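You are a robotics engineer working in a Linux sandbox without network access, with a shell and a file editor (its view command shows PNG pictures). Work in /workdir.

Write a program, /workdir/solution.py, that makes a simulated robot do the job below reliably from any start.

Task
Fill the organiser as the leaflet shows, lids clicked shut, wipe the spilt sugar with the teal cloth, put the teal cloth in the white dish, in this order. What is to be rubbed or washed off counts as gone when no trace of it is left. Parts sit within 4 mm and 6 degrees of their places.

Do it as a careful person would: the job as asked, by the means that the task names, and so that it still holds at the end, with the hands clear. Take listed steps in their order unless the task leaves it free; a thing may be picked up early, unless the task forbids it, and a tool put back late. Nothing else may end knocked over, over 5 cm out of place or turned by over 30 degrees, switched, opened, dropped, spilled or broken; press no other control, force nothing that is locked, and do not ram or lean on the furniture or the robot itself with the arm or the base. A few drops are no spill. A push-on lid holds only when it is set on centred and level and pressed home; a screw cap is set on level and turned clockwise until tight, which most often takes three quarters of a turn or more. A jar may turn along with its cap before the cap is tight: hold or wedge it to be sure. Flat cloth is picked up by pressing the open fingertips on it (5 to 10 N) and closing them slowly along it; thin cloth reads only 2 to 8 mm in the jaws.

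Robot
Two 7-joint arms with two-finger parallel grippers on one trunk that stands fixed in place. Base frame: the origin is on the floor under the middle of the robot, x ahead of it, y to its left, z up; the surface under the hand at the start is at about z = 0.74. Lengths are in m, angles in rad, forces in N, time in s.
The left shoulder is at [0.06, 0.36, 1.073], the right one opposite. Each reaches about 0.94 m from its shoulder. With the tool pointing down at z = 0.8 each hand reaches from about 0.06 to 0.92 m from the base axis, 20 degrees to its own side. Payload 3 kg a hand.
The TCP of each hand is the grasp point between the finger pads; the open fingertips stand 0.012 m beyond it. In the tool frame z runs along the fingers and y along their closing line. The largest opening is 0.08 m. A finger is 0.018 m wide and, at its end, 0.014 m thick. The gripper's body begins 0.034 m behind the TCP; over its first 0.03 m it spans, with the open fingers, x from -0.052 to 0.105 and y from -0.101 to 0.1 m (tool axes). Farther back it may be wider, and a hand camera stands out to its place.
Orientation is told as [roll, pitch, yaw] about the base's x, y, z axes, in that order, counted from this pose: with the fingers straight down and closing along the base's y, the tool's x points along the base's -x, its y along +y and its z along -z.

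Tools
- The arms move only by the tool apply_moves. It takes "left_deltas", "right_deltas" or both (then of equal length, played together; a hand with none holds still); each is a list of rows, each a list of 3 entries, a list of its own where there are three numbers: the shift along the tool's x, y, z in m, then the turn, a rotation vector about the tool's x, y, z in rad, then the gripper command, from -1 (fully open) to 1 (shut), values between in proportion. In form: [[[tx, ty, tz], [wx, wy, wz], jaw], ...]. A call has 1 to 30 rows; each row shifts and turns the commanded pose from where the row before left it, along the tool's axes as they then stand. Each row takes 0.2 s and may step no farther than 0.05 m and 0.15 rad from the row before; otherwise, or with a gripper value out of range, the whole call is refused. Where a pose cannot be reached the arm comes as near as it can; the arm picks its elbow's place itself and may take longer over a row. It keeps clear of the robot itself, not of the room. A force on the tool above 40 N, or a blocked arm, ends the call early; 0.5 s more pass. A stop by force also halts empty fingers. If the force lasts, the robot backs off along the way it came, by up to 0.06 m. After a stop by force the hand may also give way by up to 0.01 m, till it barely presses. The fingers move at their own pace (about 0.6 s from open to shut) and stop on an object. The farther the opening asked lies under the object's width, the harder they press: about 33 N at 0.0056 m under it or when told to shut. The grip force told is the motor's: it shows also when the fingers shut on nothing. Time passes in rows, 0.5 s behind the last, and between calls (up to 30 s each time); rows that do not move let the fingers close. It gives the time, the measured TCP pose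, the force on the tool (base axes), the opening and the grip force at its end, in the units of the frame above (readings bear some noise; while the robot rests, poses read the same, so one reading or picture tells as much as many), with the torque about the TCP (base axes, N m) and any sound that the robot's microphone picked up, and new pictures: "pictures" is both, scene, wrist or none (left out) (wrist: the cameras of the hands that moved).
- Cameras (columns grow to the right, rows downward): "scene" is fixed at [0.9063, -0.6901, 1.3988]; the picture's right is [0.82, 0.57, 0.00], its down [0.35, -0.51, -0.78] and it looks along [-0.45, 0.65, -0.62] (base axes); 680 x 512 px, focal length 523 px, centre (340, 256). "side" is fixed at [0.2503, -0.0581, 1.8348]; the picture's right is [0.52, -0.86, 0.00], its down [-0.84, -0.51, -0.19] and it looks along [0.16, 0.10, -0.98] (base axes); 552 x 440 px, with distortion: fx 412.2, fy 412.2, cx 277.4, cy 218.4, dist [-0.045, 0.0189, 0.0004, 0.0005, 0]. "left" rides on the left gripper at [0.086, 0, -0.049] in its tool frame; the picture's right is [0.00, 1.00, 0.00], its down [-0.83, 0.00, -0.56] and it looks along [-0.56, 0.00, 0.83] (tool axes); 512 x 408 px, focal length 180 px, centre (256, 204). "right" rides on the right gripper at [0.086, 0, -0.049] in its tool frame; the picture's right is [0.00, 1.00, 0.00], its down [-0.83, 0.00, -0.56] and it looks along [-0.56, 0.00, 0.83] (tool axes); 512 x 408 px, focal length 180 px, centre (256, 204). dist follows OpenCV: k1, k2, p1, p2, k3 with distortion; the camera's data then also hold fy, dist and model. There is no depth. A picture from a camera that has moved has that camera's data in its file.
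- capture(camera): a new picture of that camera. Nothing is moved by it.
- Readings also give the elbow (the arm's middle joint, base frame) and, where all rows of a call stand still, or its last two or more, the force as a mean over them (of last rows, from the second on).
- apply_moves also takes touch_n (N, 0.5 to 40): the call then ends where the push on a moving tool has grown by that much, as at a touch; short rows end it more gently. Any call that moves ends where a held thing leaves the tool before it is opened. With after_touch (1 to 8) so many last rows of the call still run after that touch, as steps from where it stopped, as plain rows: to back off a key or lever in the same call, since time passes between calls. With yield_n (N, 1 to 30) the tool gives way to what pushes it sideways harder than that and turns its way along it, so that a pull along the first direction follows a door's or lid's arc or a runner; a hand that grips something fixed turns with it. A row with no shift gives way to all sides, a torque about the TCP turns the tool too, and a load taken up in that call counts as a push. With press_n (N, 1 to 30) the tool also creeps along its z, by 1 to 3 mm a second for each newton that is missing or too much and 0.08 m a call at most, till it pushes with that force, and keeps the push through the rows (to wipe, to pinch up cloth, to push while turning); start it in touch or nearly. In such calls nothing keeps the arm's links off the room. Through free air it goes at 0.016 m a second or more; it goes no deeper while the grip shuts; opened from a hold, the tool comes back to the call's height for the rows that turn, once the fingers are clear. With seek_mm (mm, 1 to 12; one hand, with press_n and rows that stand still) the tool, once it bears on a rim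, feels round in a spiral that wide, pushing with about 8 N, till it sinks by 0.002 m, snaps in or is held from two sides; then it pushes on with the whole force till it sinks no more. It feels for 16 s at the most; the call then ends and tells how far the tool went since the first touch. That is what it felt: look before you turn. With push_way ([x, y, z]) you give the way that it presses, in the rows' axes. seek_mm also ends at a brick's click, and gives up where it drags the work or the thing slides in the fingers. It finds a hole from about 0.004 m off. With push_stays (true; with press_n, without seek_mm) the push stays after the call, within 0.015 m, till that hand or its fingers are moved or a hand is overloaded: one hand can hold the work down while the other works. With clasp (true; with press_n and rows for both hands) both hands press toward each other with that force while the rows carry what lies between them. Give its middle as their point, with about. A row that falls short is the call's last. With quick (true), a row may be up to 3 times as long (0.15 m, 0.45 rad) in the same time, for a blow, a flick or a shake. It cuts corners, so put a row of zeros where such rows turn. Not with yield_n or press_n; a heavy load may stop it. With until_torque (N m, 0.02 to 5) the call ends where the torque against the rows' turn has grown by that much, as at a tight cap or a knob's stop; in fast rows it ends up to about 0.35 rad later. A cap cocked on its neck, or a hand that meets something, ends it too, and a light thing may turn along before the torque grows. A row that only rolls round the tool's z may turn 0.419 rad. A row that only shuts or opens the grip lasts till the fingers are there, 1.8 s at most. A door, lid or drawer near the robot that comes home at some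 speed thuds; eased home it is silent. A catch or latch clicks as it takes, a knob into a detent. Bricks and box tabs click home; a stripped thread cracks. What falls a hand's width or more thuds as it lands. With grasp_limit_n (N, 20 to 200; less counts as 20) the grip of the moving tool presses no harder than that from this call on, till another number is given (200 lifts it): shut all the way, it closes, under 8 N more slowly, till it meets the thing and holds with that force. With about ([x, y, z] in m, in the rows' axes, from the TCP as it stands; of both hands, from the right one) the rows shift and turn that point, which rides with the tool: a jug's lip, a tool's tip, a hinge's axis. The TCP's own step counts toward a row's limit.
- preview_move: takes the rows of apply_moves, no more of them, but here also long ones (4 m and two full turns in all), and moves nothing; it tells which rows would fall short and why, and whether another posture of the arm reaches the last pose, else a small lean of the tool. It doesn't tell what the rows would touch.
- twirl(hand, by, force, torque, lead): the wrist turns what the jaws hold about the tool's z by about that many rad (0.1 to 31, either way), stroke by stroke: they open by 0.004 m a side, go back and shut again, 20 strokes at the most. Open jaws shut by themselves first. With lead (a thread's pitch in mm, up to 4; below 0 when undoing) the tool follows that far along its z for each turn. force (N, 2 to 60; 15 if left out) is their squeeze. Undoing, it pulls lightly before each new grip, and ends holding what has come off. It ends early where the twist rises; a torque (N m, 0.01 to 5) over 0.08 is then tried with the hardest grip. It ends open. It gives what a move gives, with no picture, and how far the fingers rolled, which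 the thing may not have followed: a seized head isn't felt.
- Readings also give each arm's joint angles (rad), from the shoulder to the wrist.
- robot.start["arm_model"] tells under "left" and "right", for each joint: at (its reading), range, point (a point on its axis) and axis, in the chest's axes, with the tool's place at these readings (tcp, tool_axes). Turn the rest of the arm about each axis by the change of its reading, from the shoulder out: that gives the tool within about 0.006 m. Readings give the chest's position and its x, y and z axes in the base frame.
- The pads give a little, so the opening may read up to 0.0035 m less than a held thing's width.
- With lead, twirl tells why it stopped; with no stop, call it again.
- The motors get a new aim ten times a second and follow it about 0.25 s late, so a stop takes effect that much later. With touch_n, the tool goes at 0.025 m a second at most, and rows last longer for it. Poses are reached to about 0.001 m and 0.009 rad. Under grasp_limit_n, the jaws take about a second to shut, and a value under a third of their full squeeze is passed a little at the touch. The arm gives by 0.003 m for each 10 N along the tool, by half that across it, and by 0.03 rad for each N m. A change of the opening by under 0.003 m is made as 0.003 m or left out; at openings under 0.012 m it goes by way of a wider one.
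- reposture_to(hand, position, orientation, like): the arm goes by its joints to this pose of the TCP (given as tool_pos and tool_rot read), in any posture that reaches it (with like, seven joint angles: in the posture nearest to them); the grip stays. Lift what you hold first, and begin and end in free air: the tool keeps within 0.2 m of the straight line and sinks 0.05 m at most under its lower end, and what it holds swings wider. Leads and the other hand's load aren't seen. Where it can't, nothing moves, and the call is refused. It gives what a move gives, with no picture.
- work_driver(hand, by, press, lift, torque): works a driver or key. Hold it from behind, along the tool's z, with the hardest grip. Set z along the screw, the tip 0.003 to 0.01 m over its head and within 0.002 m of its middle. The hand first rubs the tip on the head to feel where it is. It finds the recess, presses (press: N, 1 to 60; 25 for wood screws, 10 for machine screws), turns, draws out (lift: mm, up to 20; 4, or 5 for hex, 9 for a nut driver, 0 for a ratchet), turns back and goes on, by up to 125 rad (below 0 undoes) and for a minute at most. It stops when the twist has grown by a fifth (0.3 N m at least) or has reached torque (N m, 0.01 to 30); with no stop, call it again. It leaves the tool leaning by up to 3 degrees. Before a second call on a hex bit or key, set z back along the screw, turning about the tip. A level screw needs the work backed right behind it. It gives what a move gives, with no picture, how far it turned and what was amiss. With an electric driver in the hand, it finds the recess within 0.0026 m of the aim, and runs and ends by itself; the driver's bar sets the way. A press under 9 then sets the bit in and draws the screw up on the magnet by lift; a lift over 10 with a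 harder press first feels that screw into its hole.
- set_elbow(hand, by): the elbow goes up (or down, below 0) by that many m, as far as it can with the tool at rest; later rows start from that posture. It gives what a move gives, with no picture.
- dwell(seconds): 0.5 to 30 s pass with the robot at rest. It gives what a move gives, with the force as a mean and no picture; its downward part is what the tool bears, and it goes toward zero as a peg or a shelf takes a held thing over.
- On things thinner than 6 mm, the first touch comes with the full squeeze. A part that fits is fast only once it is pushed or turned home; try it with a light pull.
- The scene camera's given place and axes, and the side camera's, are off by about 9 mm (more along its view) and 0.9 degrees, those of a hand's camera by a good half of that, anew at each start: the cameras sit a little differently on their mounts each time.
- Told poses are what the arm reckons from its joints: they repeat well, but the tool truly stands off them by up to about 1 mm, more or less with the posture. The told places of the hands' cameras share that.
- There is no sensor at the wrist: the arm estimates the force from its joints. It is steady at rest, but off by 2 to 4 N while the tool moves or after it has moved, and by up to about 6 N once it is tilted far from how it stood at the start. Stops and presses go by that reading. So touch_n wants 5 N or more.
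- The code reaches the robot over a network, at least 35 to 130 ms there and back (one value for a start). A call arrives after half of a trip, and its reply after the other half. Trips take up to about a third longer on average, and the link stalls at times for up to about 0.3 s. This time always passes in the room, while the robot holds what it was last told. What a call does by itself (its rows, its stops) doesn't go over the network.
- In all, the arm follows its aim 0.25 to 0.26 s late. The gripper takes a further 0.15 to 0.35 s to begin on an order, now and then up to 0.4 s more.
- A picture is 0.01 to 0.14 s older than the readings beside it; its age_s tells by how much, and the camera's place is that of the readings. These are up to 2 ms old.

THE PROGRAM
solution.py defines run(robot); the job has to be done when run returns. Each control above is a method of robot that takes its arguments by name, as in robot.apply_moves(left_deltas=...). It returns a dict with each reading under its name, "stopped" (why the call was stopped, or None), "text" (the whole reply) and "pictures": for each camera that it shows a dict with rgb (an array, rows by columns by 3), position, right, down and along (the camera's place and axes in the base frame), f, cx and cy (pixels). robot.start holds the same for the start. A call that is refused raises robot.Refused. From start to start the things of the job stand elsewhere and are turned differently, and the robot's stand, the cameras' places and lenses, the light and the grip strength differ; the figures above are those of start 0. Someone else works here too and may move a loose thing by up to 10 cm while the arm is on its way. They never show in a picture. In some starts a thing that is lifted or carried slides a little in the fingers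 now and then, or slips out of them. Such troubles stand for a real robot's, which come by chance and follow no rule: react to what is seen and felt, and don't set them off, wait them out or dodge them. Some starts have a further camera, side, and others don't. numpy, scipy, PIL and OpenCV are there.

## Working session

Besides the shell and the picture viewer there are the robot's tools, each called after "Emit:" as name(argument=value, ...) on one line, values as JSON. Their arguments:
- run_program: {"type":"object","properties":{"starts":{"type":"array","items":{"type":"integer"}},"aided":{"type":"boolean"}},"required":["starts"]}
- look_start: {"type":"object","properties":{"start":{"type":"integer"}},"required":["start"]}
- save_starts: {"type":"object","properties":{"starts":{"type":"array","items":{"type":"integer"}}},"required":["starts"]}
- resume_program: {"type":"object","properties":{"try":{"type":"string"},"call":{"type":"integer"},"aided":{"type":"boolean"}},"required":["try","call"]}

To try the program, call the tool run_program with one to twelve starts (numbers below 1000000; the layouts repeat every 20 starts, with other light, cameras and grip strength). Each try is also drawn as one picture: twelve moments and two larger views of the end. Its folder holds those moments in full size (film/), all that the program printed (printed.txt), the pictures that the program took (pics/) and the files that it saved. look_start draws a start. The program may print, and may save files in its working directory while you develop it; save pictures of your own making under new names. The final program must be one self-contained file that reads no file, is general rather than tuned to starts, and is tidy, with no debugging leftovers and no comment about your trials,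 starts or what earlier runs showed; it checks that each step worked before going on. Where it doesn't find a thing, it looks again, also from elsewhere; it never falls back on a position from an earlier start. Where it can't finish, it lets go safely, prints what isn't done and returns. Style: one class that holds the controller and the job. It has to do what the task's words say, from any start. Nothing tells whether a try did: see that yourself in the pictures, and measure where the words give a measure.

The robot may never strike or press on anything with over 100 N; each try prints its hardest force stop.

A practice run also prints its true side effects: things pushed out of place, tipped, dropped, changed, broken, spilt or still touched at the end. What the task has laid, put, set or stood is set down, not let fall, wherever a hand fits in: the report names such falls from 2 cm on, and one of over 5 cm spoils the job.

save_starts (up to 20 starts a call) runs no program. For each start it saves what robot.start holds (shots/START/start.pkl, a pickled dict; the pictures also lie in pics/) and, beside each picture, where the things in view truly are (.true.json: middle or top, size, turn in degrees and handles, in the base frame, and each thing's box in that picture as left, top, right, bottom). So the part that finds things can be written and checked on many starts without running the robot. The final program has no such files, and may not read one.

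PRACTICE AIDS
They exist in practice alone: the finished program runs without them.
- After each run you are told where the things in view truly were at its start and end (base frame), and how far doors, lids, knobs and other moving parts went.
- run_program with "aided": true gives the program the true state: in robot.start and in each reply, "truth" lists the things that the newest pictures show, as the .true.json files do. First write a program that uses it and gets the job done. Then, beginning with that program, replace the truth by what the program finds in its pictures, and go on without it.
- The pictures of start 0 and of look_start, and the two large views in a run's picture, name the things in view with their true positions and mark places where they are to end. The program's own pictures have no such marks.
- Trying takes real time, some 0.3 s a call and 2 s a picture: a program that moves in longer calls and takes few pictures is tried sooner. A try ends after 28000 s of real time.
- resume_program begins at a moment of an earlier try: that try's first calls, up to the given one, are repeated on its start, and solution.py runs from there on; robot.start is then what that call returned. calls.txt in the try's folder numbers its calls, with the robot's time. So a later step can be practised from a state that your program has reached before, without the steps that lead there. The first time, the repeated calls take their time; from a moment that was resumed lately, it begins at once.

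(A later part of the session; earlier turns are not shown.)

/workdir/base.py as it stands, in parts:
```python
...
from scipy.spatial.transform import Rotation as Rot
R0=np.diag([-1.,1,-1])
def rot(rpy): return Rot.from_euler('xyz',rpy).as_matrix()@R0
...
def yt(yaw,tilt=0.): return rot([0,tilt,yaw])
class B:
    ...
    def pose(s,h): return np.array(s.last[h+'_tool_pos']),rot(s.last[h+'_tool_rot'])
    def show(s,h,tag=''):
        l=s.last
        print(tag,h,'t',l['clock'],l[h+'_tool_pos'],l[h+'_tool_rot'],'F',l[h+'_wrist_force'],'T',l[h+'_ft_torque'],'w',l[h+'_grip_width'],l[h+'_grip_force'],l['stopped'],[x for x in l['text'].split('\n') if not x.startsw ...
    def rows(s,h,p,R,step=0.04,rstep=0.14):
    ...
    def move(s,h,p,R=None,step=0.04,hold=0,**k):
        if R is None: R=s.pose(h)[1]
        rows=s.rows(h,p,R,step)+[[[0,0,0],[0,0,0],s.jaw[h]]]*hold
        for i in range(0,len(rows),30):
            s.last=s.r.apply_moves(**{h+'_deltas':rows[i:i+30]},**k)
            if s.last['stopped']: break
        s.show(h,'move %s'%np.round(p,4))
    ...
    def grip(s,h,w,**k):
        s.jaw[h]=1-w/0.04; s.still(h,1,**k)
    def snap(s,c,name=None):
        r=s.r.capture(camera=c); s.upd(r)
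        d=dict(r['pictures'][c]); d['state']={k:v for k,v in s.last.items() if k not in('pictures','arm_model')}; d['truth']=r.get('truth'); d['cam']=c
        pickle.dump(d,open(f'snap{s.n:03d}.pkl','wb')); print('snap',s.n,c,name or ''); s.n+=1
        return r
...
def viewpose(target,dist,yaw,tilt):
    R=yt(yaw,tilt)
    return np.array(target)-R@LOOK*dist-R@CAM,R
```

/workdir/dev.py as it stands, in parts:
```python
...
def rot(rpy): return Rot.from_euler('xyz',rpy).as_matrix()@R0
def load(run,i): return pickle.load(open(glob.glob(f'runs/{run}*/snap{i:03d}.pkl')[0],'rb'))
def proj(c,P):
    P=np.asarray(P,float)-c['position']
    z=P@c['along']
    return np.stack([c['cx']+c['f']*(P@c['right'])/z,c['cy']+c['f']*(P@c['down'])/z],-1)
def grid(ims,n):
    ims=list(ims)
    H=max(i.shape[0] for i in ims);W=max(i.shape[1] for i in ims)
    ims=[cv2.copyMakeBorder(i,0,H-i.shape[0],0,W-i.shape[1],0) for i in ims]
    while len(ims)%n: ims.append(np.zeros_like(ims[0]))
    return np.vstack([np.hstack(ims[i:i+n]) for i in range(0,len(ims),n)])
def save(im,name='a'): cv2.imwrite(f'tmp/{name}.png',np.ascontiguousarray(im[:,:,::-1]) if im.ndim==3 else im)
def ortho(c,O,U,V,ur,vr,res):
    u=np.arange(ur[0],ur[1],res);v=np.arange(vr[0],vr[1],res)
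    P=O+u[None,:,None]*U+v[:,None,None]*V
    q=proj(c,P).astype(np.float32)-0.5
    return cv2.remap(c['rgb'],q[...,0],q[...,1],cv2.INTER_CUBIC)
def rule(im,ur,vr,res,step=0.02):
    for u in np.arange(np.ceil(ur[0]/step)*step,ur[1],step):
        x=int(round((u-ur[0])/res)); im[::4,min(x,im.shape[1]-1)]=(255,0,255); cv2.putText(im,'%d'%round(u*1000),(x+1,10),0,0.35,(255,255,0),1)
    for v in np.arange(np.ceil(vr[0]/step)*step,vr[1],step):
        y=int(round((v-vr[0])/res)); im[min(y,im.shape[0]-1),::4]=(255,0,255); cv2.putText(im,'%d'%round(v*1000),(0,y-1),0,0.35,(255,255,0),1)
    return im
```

View /workdir/tmp/a.png

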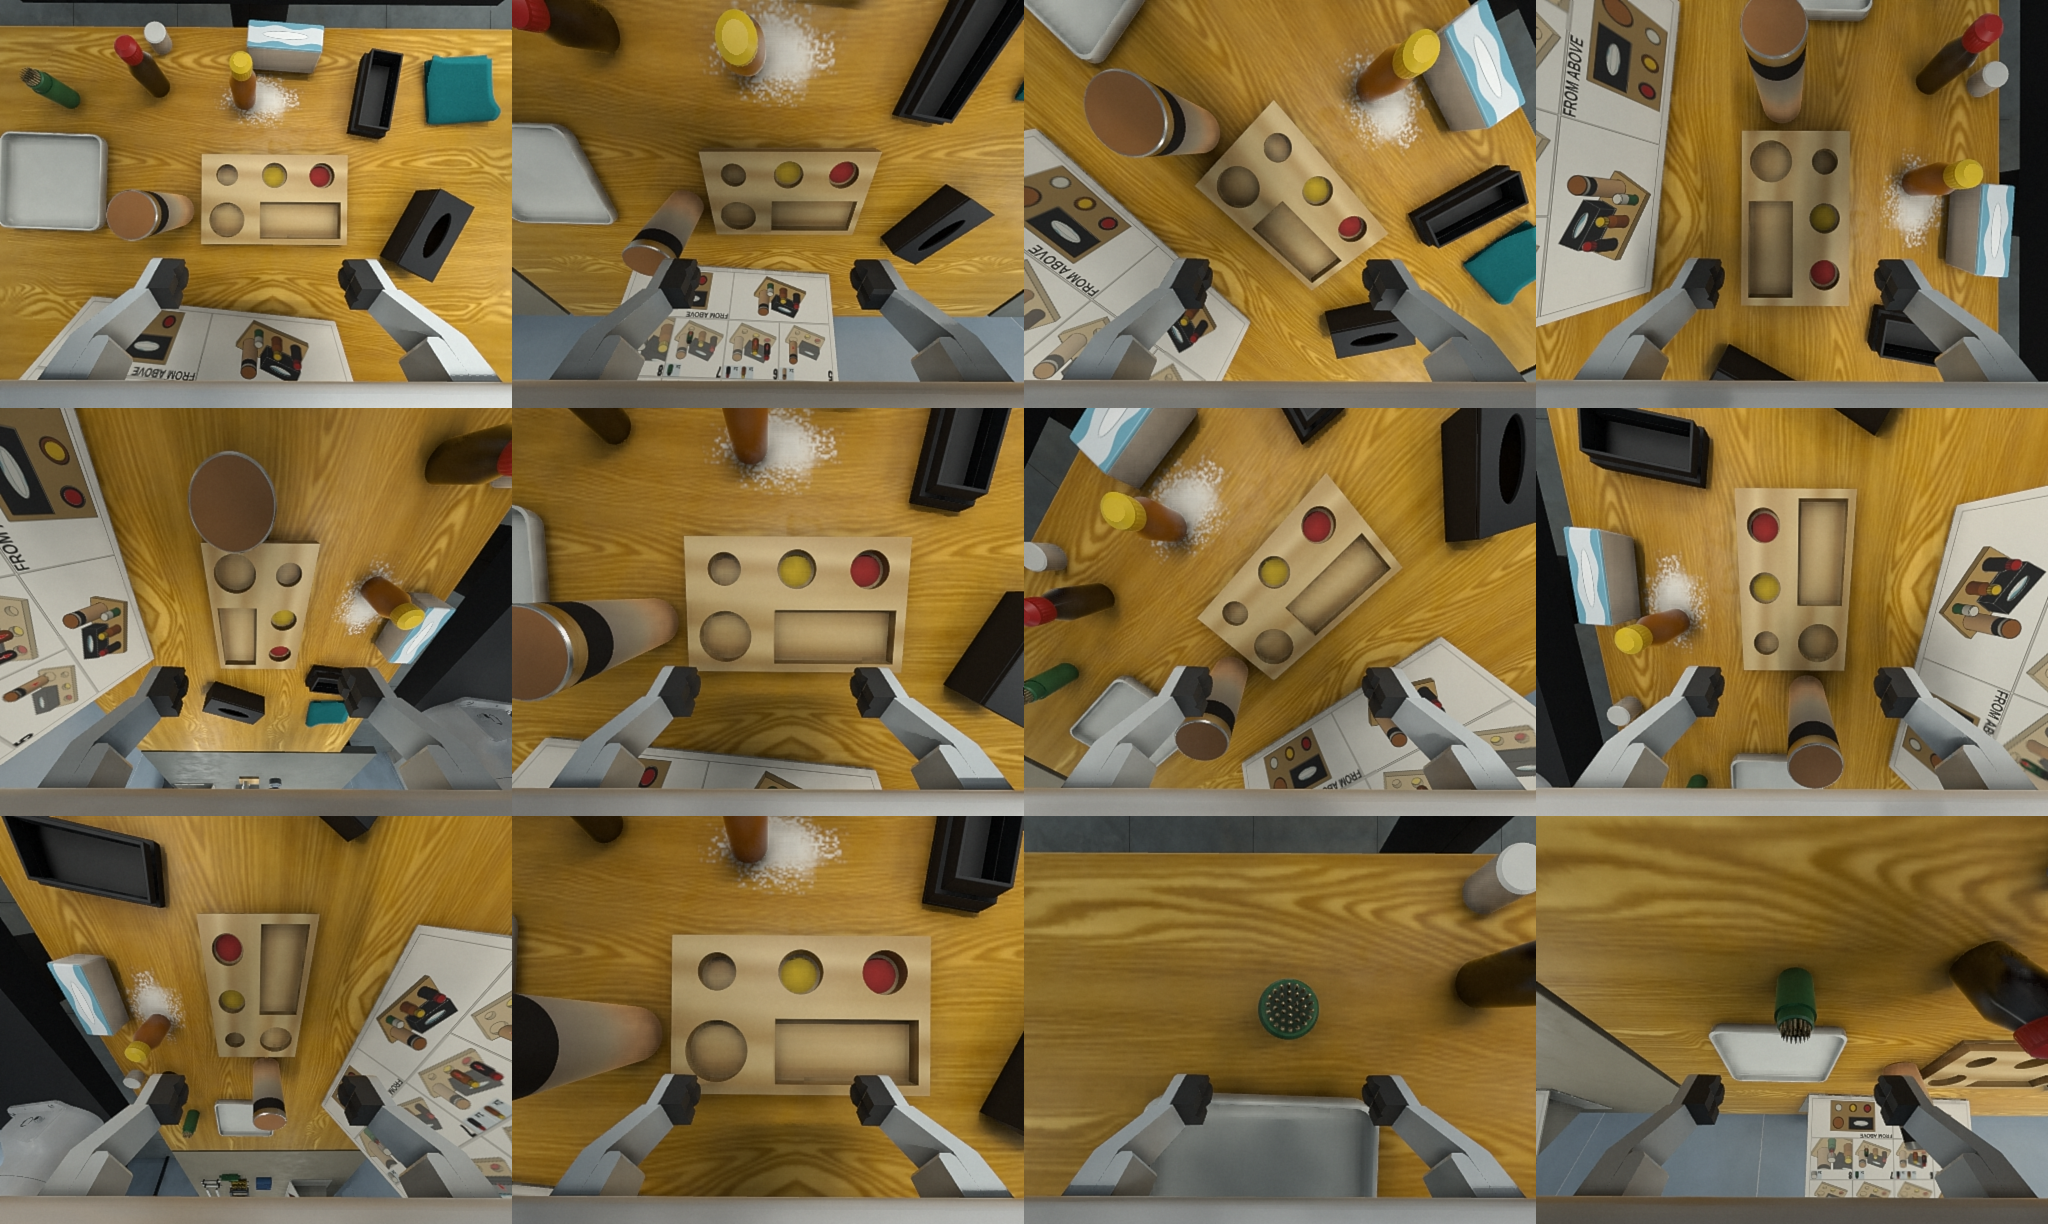

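View /workdir/tmp/b.png

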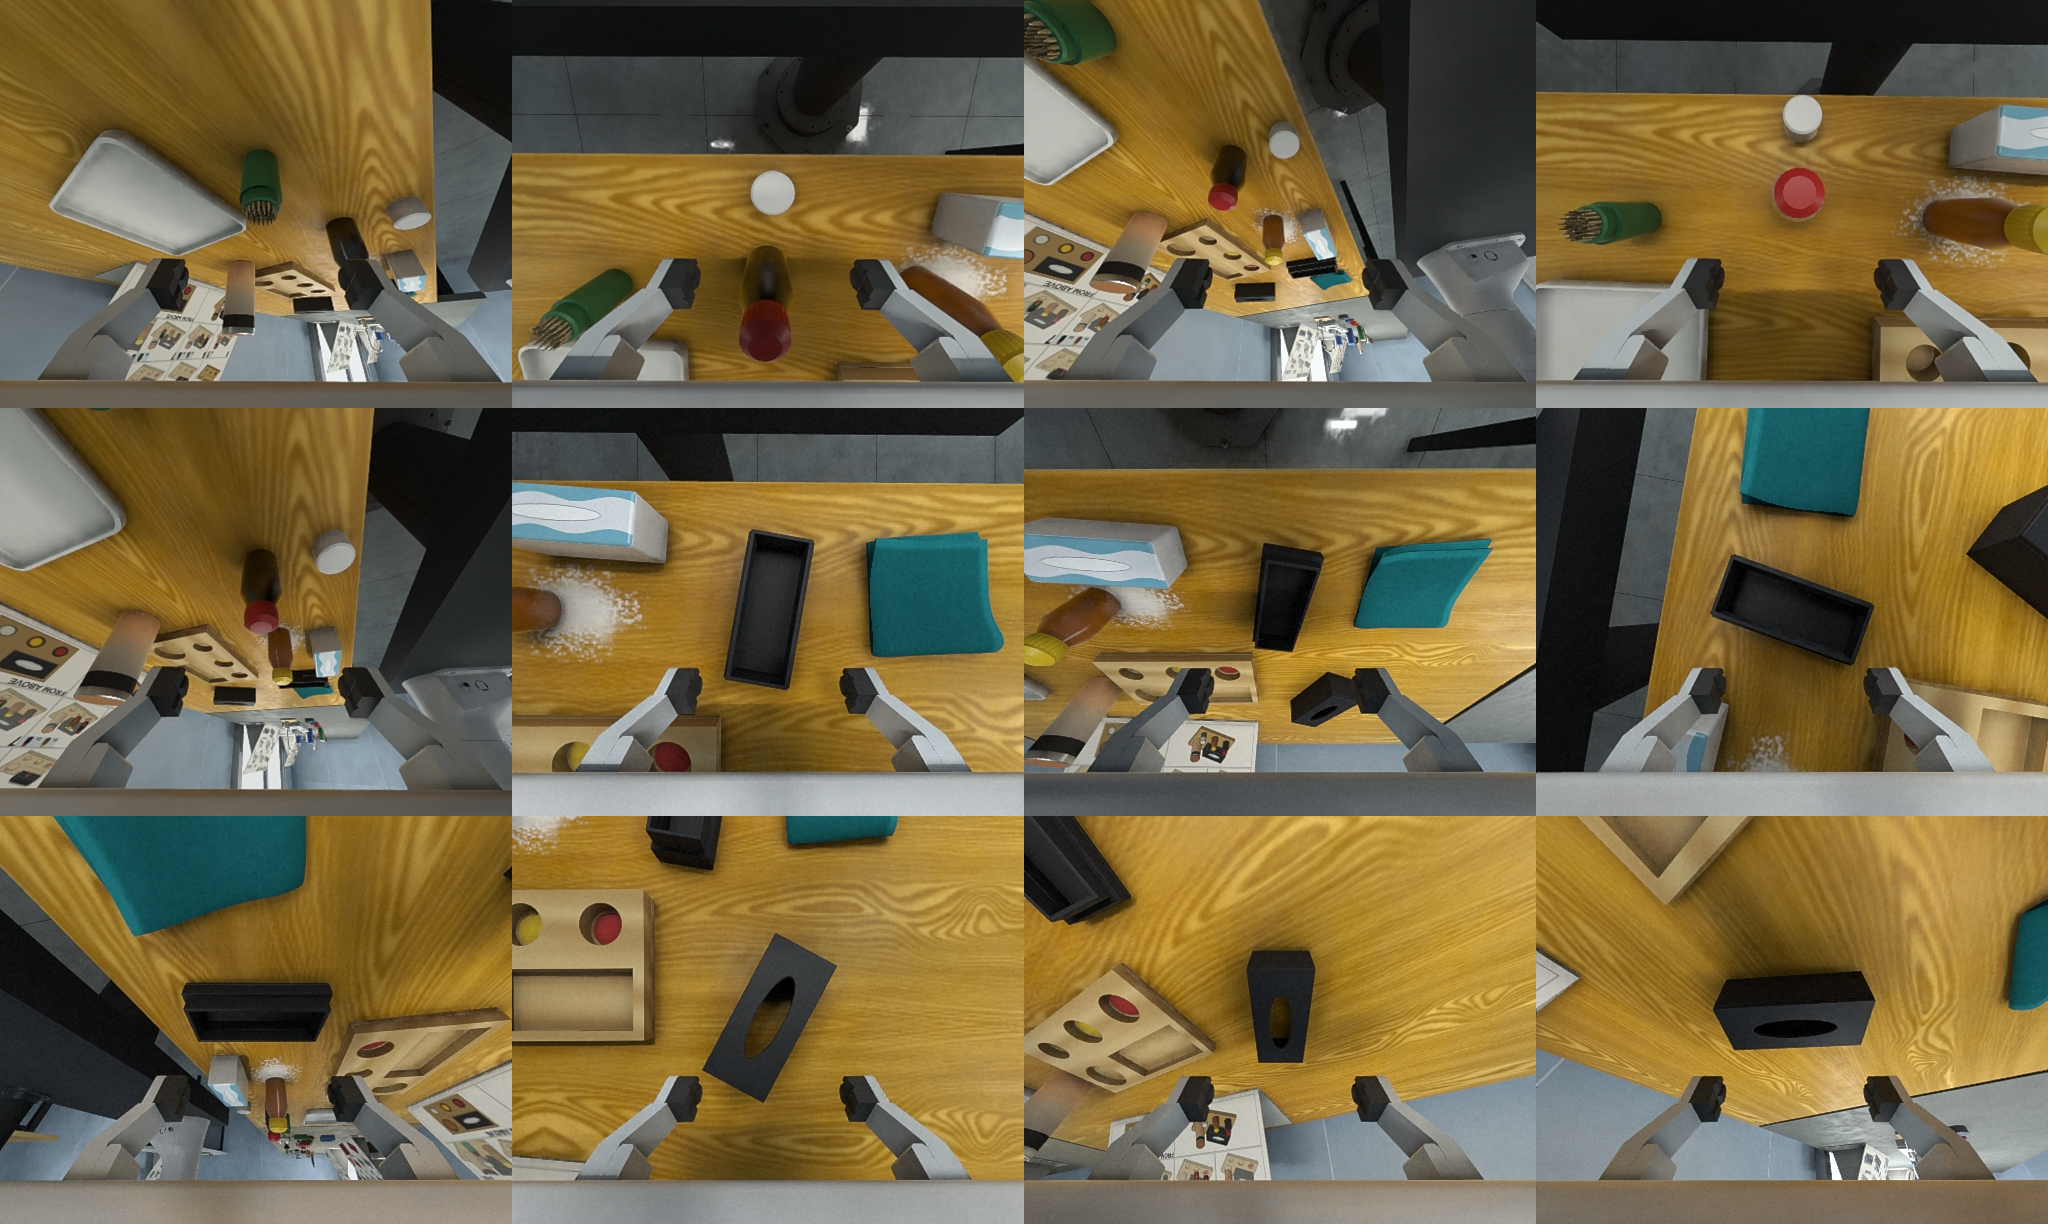

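```bash
cd /workdir; cat >> dev.py <<'EOF'
from scipy.optimize import least_squares
def fix(c,x):
    R=np.stack([c['right'],c['down'],c['along']],1); R=Rot.from_matrix(R).as_matrix()
    d=dict(c); d['position']=c['position']+R@x[:3]; R=R@Rot.from_rotvec(x[3:6]).as_matrix()
    d['right'],d['down'],d['along']=R.T
    return d
def back(c,q,z):
    q=np.asarray(q,float)
    d=c['along']+((q[...,0]-c['cx'])/c['f'])[...,None]*c['right']+((q[...,1]-c['cy'])/c['f'])[...,None]*c['down']
    return c['position']+d*((z-c['position'][2])/d[...,2])[...,None]
def top(c,z,xr,yr,res):
    return ortho(c,np.array([0,0,z]),np.array([0,1.,0]),np.array([1.,0,0]),yr,xr,res)
def texcal(cs,x0=None,verbose=True):
    x=np.zeros(7) if x0 is None else x0.copy(); res=0.001; xr=(0.25,0.85); yr=(-0.5,0.5)
    for it,S in enumerate((16,5,3)):
        O=[];M=[]
        for c in cs:
            k=fix(c,x); im=top(k,0.74+x[6],xr,yr,res).astype(np.float32)
            X,Y=np.meshgrid(np.arange(*xr,res),np.arange(*yr,res),indexing='ij'); P=np.stack([X,Y,0*X+0.74],-1)
            v=P-k['position']; dep=v@k['along']; dist=np.linalg.norm(v,axis=-1)
            r,g,b=im[...,0]+1,im[...,1]+1,im[...,2]+1
            m=(b/r<0.45)&(g/r>0.62)&(g/r<0.88)&(r>50)&(dep>0.02)&(dep/k['f']*dist/(k['position'][2]-0.74)<0.0022)
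            L=np.log(im.sum(2)+10); O.append(cv2.GaussianBlur(L,(0,0),1.2)-cv2.GaussianBlur(L,(0,0),5)); M.append(cv2.erode(m.astype(np.uint8),np.ones((49,49),np.uint8)))
        obs=[]
        for i in range(len(cs)):
            for j in range(i):
                for a in range(45,O[0].shape[0]-45,20):
                    for b in range(45,O[0].shape[1]-45,20):
                        if not(M[i][a,b] and M[j][a,b]): continue
                        T=O[i][a-18:a+19,b-18:b+19]; r=cv2.matchTemplate(O[j][a-18-S:a+19+S,b-18-S:b+19+S],T,cv2.TM_CCOEFF_NORMED)
                        u,w=np.unravel_index(r.argmax(),r.shape)
                        if r[u,w]<0.7 or u in(0,2*S) or w in(0,2*S): continue
                        g=np.array([r[u+1,w]-r[u-1,w],r[u,w+1]-r[u,w-1]])/2
                        hxy=(r[u+1,w+1]+r[u-1,w-1]-r[u+1,w-1]-r[u-1,w+1])/4
                        H=-np.array([[r[u+1,w]+r[u-1,w]-2*r[u,w],hxy],[hxy,r[u,w+1]+r[u,w-1]-2*r[u,w]]])
                        e,V=np.linalg.eigh(H)
                        if e[0]<0.002: continue
                        d=np.array([u-S,w-S])+np.linalg.solve(H,g)
                        Pi=np.array([xr[0]+a*res,yr[0]+b*res,0.74+x[6]]); Pj=Pi+[d[0]*res,d[1]*res,0]
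                        obs.append((i,j,proj(fix(cs[i],x),Pi),proj(fix(cs[j],x),Pj),(V*np.sqrt(e/0.2)).T))
        I=np.array([o[0] for o in obs]);J=np.array([o[1] for o in obs]);Qi=np.array([o[2] for o in obs]);Qj=np.array([o[3] for o in obs]);W=np.array([o[4] for o in obs])
        def f(x):
            A=np.zeros((len(obs),3));Bb=A.copy()
            for n,c in enumerate(cs):
                k=fix(c,x); A[I==n]=back(k,Qi[I==n],0.74+x[6]); Bb[J==n]=back(k,Qj[J==n],0.74+x[6])
            return np.einsum('nij,nj->ni',W,(A-Bb)[:,:2]).ravel()*1000
        s=least_squares(f,x,loss='cauchy',f_scale=1.0 if it==0 else 0.3,x_scale=0.001); x=s.x
        if verbose: print(len(obs),np.round(x[:3]*1000,2),np.round(np.degrees(x[3:6]),3),round(x[6]*1000,2),np.median(np.abs(s.fun)))
    return x
EOF
time python3 -c "
from dev import *
x=texcal([load('004',i) for i in range(10)]); np.save('tmp/cal0r.npy',x)
x=texcal([load('004',i) for i in range(10,17)])
x=texcal([load('004',i) for i in range(17,24)]); np.save('tmp/cal0l.npy',x)
for s in range(20):
    d=pickle.load(open(f'shots/{s}/start.pkl','rb'))
    R=rot(d['right_tool_rot']); c=d['pictures']['right']
    print(s,[k for k,v in d['pictures'].items() if 'dist' in v],list(d['pictures']), np.round(R.T@(c['position']-d['right_tool_pos']),4))
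"
```

```text
1467 [-3.95  4.49  5.1 ] [-0.085 -0.008 -0.274] 0.6 0.11851696703092376
1635 [-3.89  4.52  5.1 ] [-0.079 -0.025 -0.227] 0.63 0.10425899988901521
1620 [-3.88  4.53  5.1 ] [-0.077 -0.027 -0.225] 0.63 0.10329612770664967
437 [-4.47  4.38  5.1 ] [-0.3   0.01 -0.31] 0.39 0.13130999963459525
385 [-4.41  4.26  5.16] [-0.319  0.002 -0.31 ] 0.34 0.10096944756538205
385 [-4.41  4.26  5.16] [-0.319  0.    -0.31 ] 0.34 0.10185423017639966
199 [-2.11  1.38 -3.87] [ 0.056  0.172 -0.041] -0.08 0.13394700253019545
198 [-2.2   1.44 -3.86] [ 0.067  0.185 -0.03 ] -0.11 0.11167153962849277
197 [-2.22  1.46 -3.86] [ 0.068  0.188 -0.03 ] -0.13 0.1094365885172749
0 ['side'] ['scene', 'right', 'left', 'side'] [ 0.0855 -0.0001 -0.0494]
1 ['side'] ['scene', 'right', 'left', 'side'] [ 0.0855  0.0001 -0.0496]
2 ['side'] ['scene', 'right', 'left', 'side'] [ 0.0864  0.0004 -0.0492]
3 ['side'] ['scene', 'right', 'left', 'side'] [ 0.0858  0.0003 -0.0493]
4 ['side'] ['scene', 'right', 'left', 'side'] [ 0.086  -0.0006 -0.0495]
5 ['side'] ['scene', 'right', 'left', 'side'] [ 0.0862 -0.0003 -0.0492]
6 ['side'] ['scene', 'right', 'left', 'side'] [ 0.0855  0.0003 -0.0497]
7 ['side'] ['scene', 'right', 'left', 'side'] [ 0.0863  0.0006 -0.0491]
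8 ['side'] ['scene', 'right', 'left', 'side'] [ 0.0861 -0.0003 -0.0493]
9 ['side'] ['scene', 'right', 'left', 'side'] [ 0.0864  0.0003 -0.0494]
10 ['side'] ['scene', 'right', 'left', 'side'] [ 0.0863  0.0005 -0.0493]
11 ['side'] ['scene', 'right', 'left', 'side'] [ 0.0856  0.0002 -0.0492]
12 ['side'] ['scene', 'right', 'left', 'side'] [ 0.0861  0.0002 -0.0495]
13 ['side'] ['scene', 'right', 'left', 'side'] [ 0.0858  0.0003 -0.0496]
14 ['side'] ['scene', 'right', 'left', 'side'] [ 0.0862  0.0001 -0.0492]
15 ['side'] ['scene', 'right', 'left', 'side'] [ 0.085   0.0001 -0.0488]
16 ['side'] ['scene', 'right', 'left', 'side'] [ 0.0864 -0.0001 -0.0493]
17 ['side'] ['scene', 'right', 'left', 'side'] [ 0.0853  0.0003 -0.0493]
18 ['side'] ['scene', 'right', 'left', 'side'] [ 0.0862  0.0002 -0.0491]
19 ['side'] ['scene', 'right', 'left', 'side'] [ 0.0854  0.0002 -0.0494]
real	0m7.875s
user	0m8.205s
sys	0m0.481s
```

```bash
cd /workdir; python3 -c "
from dev import *
x=np.load('tmp/cal0r.npy')
cs=[fix(load('004',i),x) for i in range(10)]
for i in range(0,10,2):
    c=load('004',i); R=rot(c['state']['right_tool_rot']); Rc=np.stack([c['right'],c['down'],c['along']],1)
    print(np.round(R.T@(c['position']-c['state']['right_tool_pos']),4), np.round(Rot.from_matrix(R.T@Rc).as_rotvec(),4))
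xr=(0.47,0.66);yr=(-0.135,0.135);res=0.0003
best=[]
for z in np.arange(0.752,0.766,0.001):
    L=[]
    for c in cs:
        g=np.log(top(c,z,xr,yr,0.0005).astype(np.float32).sum(2)+10); g=cv2.GaussianBlur(g,(0,0),1.5)
        L.append(np.minimum(np.hypot(*np.gradient(g)),0.03))
    print(round(z,3),(np.mean(L,0)**2).mean()*1e6)
"
```

```text
[ 0.0858 -0.0003 -0.0494] [-0.4667 -0.4684  1.52  ]
[ 0.0859 -0.0005 -0.0497] [-0.4654 -0.4677  1.52  ]
[ 0.0863 -0.0003 -0.0495] [-0.4669 -0.4667  1.5206]
[ 0.0859  0.0003 -0.0496] [-0.4677 -0.4698  1.5193]
[ 0.0859  0.0002 -0.0494] [-0.4677 -0.4681  1.519 ]
0.752 210.764
0.753 212.45546
0.754 213.99887
0.755 215.70888
0.756 217.74228
0.757 219.60931
0.758 220.9653
0.759 220.54707
0.76 218.4979
0.761 215.86273
0.762 212.85706
0.763 209.95512
0.764 207.33818
0.765 204.95091
0.766 202.8301
```

```bash
cd /workdir; python3 -c "
from dev import *
x=np.load('tmp/cal0r.npy')
cs=[fix(load('004',i),x) for i in range(10)]
xr=(0.48,0.66);yr=(-0.135,0.135);res=0.0002
im=np.median([top(c,0.7583,xr,yr,res) for c in [cs[i] for i in (2,3,5,7,9)]],0).astype(np.uint8)
save(rule(im,yr,xr,res,0.01))
"
```

```text
(no output)
```

View /workdir/tmp/a.png

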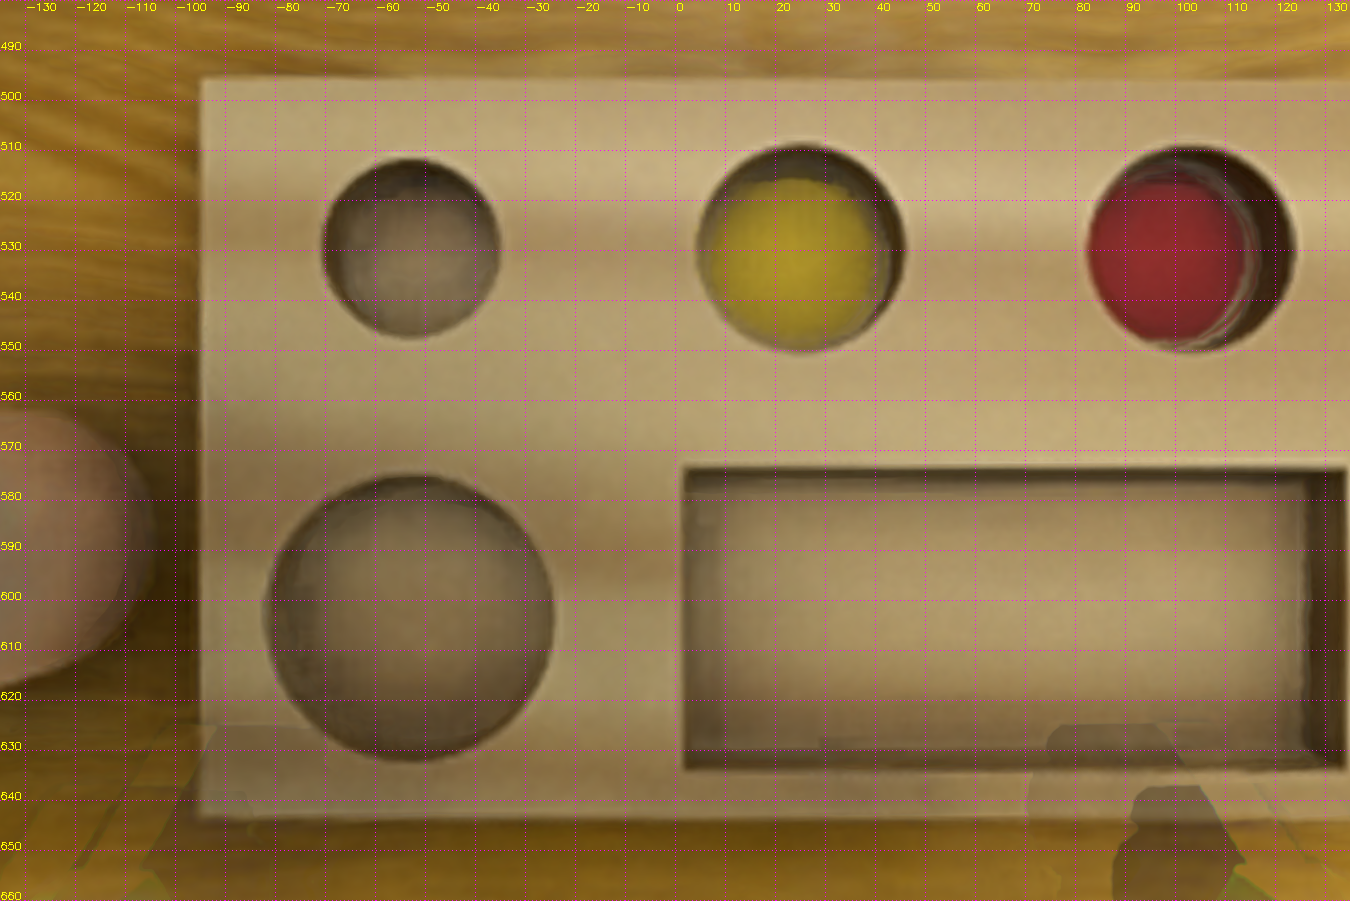

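```bash
cd /workdir
python3 - <<'EOF'
s=open('/workdir/base.py').read()
s=s.replace("R0=np.diag","LOG=open('log.txt','w')\ndef print(*a): LOG.write(' '.join(map(str,a))+'\\n'); LOG.flush()\nR0=np.diag",1)
s=s.replace("startswith(('left_','right_','clock','chest'))","startswith(('left_','right_','clock','chest','left joints','right joints'))")
open('/workdir/base.py','w').write(s)
EOF
cat > exp.py <<'EOF'
def run(robot):
    b=B(robot)
    def show(h,o,name,zg,yaw,views,sgn):
        c=np.array(b.truth[name]['centre']); p=np.array([c[0],c[1],zg])
        b.move(h,[p[0],p[1],0.97],yt(yaw)); b.move(h,p+[0,0,0.05]); b.move(h,p,hold=1); b.snap(h,name+' pre')
        b.grip(h,0,grasp_limit_n=20); b.snap(h,name+' held')
        q=b.pose(h)[0]
        b.move(h,[p[0],p[1],0.97]); 
        for v in views:
            b.move(h,[0.5,sgn*0.06,1.06+zg-c[2]],yt(v)); b.snap(o,name)
        b.move(h,[0.5,sgn*0.05,1.05],rot([0,0,views[-1]]))
        b.move(h,[0.5,sgn*0.06,1.16+zg-c[2]]); b.snap(o,name)
        b.move(h,[p[0],p[1],0.97],yt(yaw)); b.move(h,q+[0,0,0.02]); b.move(h,q,hold=1); b.grip(h,0.08); b.move(h,[p[0],p[1],0.97])
    p,R=viewpose([0.5,-0.06,1.06],0.2,-1.57,-0.97); print(p)
    b.move('right',[0.45,-0.35,1.05],yt(0))
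    b.move('left',[0.5,0.3,1.1],yt(0)); b.move('left',p,R)
    show('right','left','toothpick pot',0.765,0,[1.57],-1)
    show('right','left','toothpick cap',0.757,0,[1.57],-1)
    show('right','left','soy sauce cruet',0.818,0,[1.57],-1)
    show('right','left','peach flask',0.845,0,[1.57],-1)
    b.move('right',[0.45,-0.35,1.05],yt(0))
    b.move('left',[0.5,0.3,1.1],yt(0));
    p,R=viewpose([0.5,0.06,1.06],0.2,1.57,-0.97); print(p)
    b.move('right',p,R)
    show('left','right','tissue holder',0.762,np.radians(-10),[0,-1.57],1)
    show('left','right','tissue cover',0.772,np.radians(-29),[0,-1.57],1)
EOF
cat base.py exp.py > solution.py
```

```text
(no output)
```

Emit:
run_program(starts=[0], aided=true)

```text
start 0: the program ran to its end; ended at 150 s after 112 calls; force stops 0; side effects: none; picture: runs/005_start0/film.png
truly, at the start (base frame, m): tissue holder middle [0.395, 0.191, 0.755], turned 170.0 degrees; tissue pack middle [0.327, 0.037, 0.763], turned 86.0 degrees; peach flask middle [0.59, -0.14, 0.8], turned -136.0 degrees; soy sauce cruet middle [0.375, -0.175, 0.783], turned -163.0 degrees; vinegar cruet middle [0.395, -0.026, 0.783], turned -53.0 degrees; toothpick pot middle [0.398, -0.328, 0.77], turned -118.0 degrees; tissue cover middle [0.623, 0.268, 0.762], turned 151.0 degrees; toothpick cap middle [0.302, -0.17, 0.752], turned -11.0 degrees; teal cloth middle [0.378, 0.341, 0.745], its own corners [[0.324, 0.393, 0.741], [0.322, 0.387, 0.744], [0.321, 0.385, 0.746], [0.329, 0.391, 0.749]], 28% lying open; spilt sugar middle [0.395, 0.0, 0.74], turned 90.0 degrees; white dish top [0.542, -0.348, 0.743], turned 88.0 degrees; white dish middle [0.542, -0.348, 0.748], turned -92.0 degrees; leaflet middle [0.855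, -0.086, 0.873], turned -95.0 degrees
truly, at the end (base frame, m): tissue holder middle [0.396, 0.194, 0.755], turned 170.0 degrees; tissue pack middle [0.327, 0.037, 0.763], turned 86.0 degrees; peach flask middle [0.59, -0.142, 0.8], turned -136.0 degrees; soy sauce cruet middle [0.375, -0.175, 0.783], turned -164.0 degrees; vinegar cruet middle [0.395, -0.026, 0.783], turned -53.0 degrees; toothpick pot middle [0.399, -0.328, 0.771], turned -118.0 degrees; tissue cover middle [0.624, 0.267, 0.762], turned 151.0 degrees; toothpick cap middle [0.303, -0.17, 0.752], turned -11.0 degrees; teal cloth middle [0.378, 0.341, 0.745], its own corners [[0.324, 0.393, 0.741], [0.322, 0.387, 0.744], [0.321, 0.385, 0.746], [0.329, 0.391, 0.749]], 28% lying open; spilt sugar middle [0.395, 0.0, 0.74], turned 90.0 degrees; white dish top [0.542, -0.348, 0.743], turned 88.0 degrees; leaflet middle [0.855, -0.086, 0.873], turned -95.0 degrees
```

```bash
cd /workdir; grep -E "^still|^snap" runs/005_start0/log.txt | cut -c1-190; python3 -c "
from dev import *
xl=np.load('tmp/cal0l.npy');xr=np.load('tmp/cal0r.npy')
ims=[]
for i in (2,3,6,7,10,11,14,15):
    c=fix(load('005',i),xl); st=c['state']; p=np.array(st['right_tool_pos'])
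    ur=(-0.04,0.04); vr=(-0.035,0.045) if i<8 else (-0.03,0.12); res=0.00016 if i<8 else 0.0003
    if i>=8: ur=(-0.075,0.075)
    im=ortho(c,p,np.array([1.,0,0]),np.array([0,0,-1.]),ur,vr,res)
    ims.append(rule(im,ur,vr,res,0.01))
save(grid(ims,4))
"
```

```text
snap 0 right toothpick pot pre
still right t 12.8 [0.3987, -0.3278, 0.7668] [0.002, -0.002, 0.0] F [-1.0, 1.8, 9.1] T [-0.19, -0.07, 0.0] w 0.0333 19.3 None []
snap 1 right toothpick pot held
snap 2 left toothpick pot
snap 3 left toothpick pot
still right t 27.0 [0.3988, -0.328, 0.7666] [0.0, -0.005, -0.002] F [1.2, 1.0, 4.0] T [-0.03, 0.0, 0.1] w 0.08 0.1 None []
snap 4 right toothpick cap pre
still right t 35.8 [0.3025, -0.17, 0.7569] [-0.002, 0.007, 0.005] F [0.7, 0.2, -0.6] T [-0.08, 0.04, 0.06] w 0.0342 18.8 None []
snap 5 right toothpick cap held
snap 6 left toothpick cap
snap 7 left toothpick cap
still right t 50.2 [0.3034, -0.1701, 0.7575] [-0.004, -0.002, 0.005] F [0.8, -0.2, 0.9] T [0.02, 0.05, -0.01] w 0.08 0.1 None []
snap 8 right soy sauce cruet pre
still right t 58.6 [0.3753, -0.1744, 0.8174] [0.0, 0.007, -0.002] F [-1.4, 1.0, 2.0] T [-0.07, -0.22, -0.07] w 0.0278 19.9 None []
snap 9 right soy sauce cruet held
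snap 10 left soy sauce cruet
snap 11 left soy sauce cruet
still right t 72.4 [0.3753, -0.1743, 0.8172] [0.0, 0.002, 0.0] F [0.6, 0.8, -1.4] T [-0.01, 0.06, 0.02] w 0.0795 0.1 None []
snap 12 right peach flask pre
still right t 79.8 [0.5906, -0.1405, 0.8446] [0.0, 0.002, 0.0] F [-0.3, -0.1, -1.0] T [0.0, -0.12, -0.09] w 0.0557 19.8 None []
snap 13 right peach flask held
snap 14 left peach flask
snap 15 left peach flask
still right t 93.3 [0.5905, -0.1413, 0.8442] [0.0, 0.0, 0.002] F [-0.1, 0.4, 1.4] T [0.02, -0.04, -0.07] w 0.0795 0.0 None []
snap 16 left tissue holder pre
still left t 109.5 [0.3957, 0.1909, 0.7617] [0.005, 0.005, -0.176] F [0.6, 0.6, 1.1] T [-0.12, 0.02, 0.21] w 0.0586 18.7 None []
snap 17 left tissue holder held
snap 18 right tissue holder
snap 19 right tissue holder
snap 20 right tissue holder
still left t 124.7 [0.396, 0.1912, 0.7622] [-0.003, 0.0, -0.178] F [0.0, 0.2, 1.0] T [-0.12, 0.04, 0.3] w 0.08 0.0 None []
snap 21 left tissue cover pre
still left t 133.1 [0.6229, 0.2679, 0.7722] [-0.002, 0.002, -0.505] F [-0.6, 0.1, 1.3] T [0.02, -0.03, 0.13] w 0.0589 20.2 None []
snap 22 left tissue cover held
snap 23 right tissue cover
snap 24 right tissue cover
snap 25 right tissue cover
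still left t 148.1 [0.6241, 0.2677, 0.772] [0.002, 0.0, -0.51] F [-0.5, -0.7, 1.9] T [-0.05, -0.04, 0.09] w 0.08 0.1 None []
```

View /workdir/tmp/a.png

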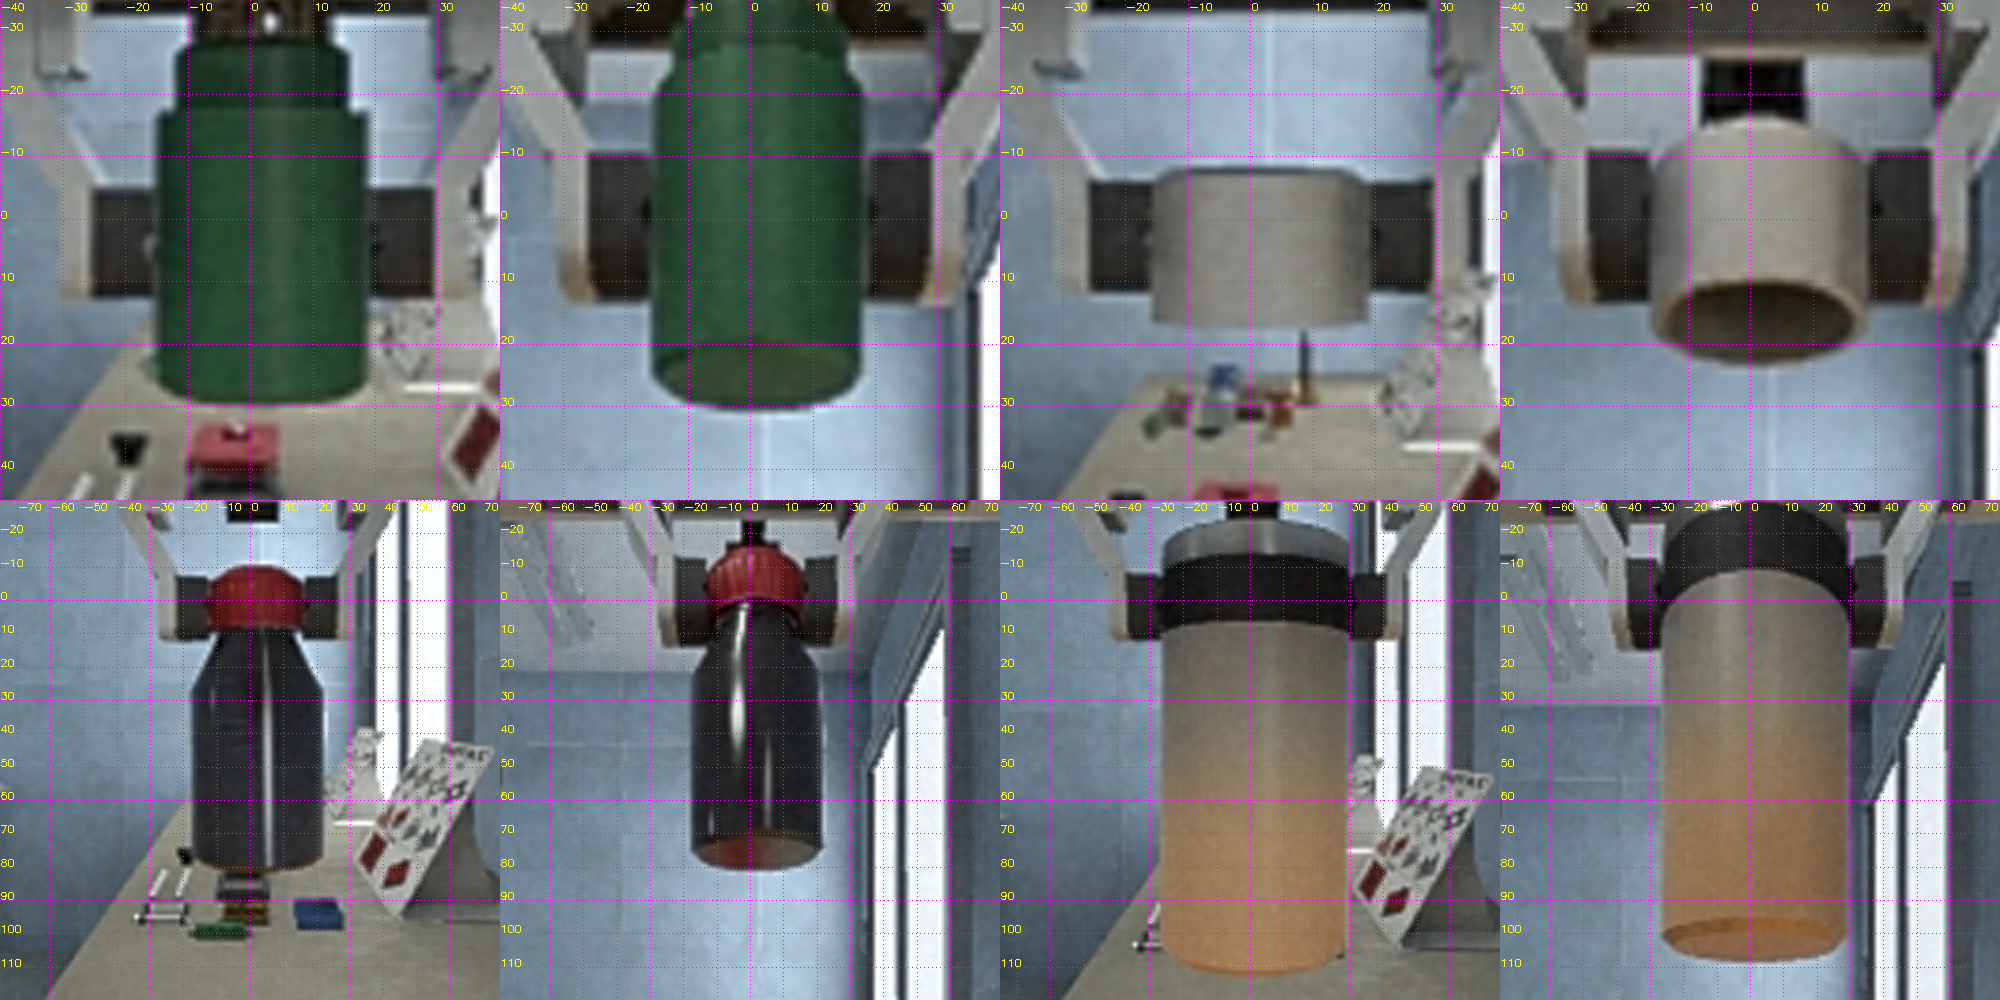

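```bash
cd /workdir; python3 -c "
from dev import *
xl=np.load('tmp/cal0l.npy');xr=np.load('tmp/cal0r.npy')
ims=[]
for i in (18,19,20,23,24,25):
    c=fix(load('005',i),xr); st=c['state']; p=np.array(st['left_tool_pos'])
    off={18:0.0295,19:0.0655,20:0.0655}[i if i<21 else i-5]
    ur=(-0.08,0.08); vr=(-0.035,0.065); res=0.00026
    im=ortho(c,p-[0,off,0],np.array([1.,0,0]),np.array([0,0,-1.]),ur,vr,res)
    im=(255*(im/255.)**0.5).astype(np.uint8)
    ims.append(rule(im,ur,vr,res,0.01))
save(grid(ims,3))
save(grid([load('005',i)['rgb'][100:400,56:456] for i in (0,1,4,5,8,9,12,13,16,17,21,22)],4),'b')
"
```

```text
(no output)
```

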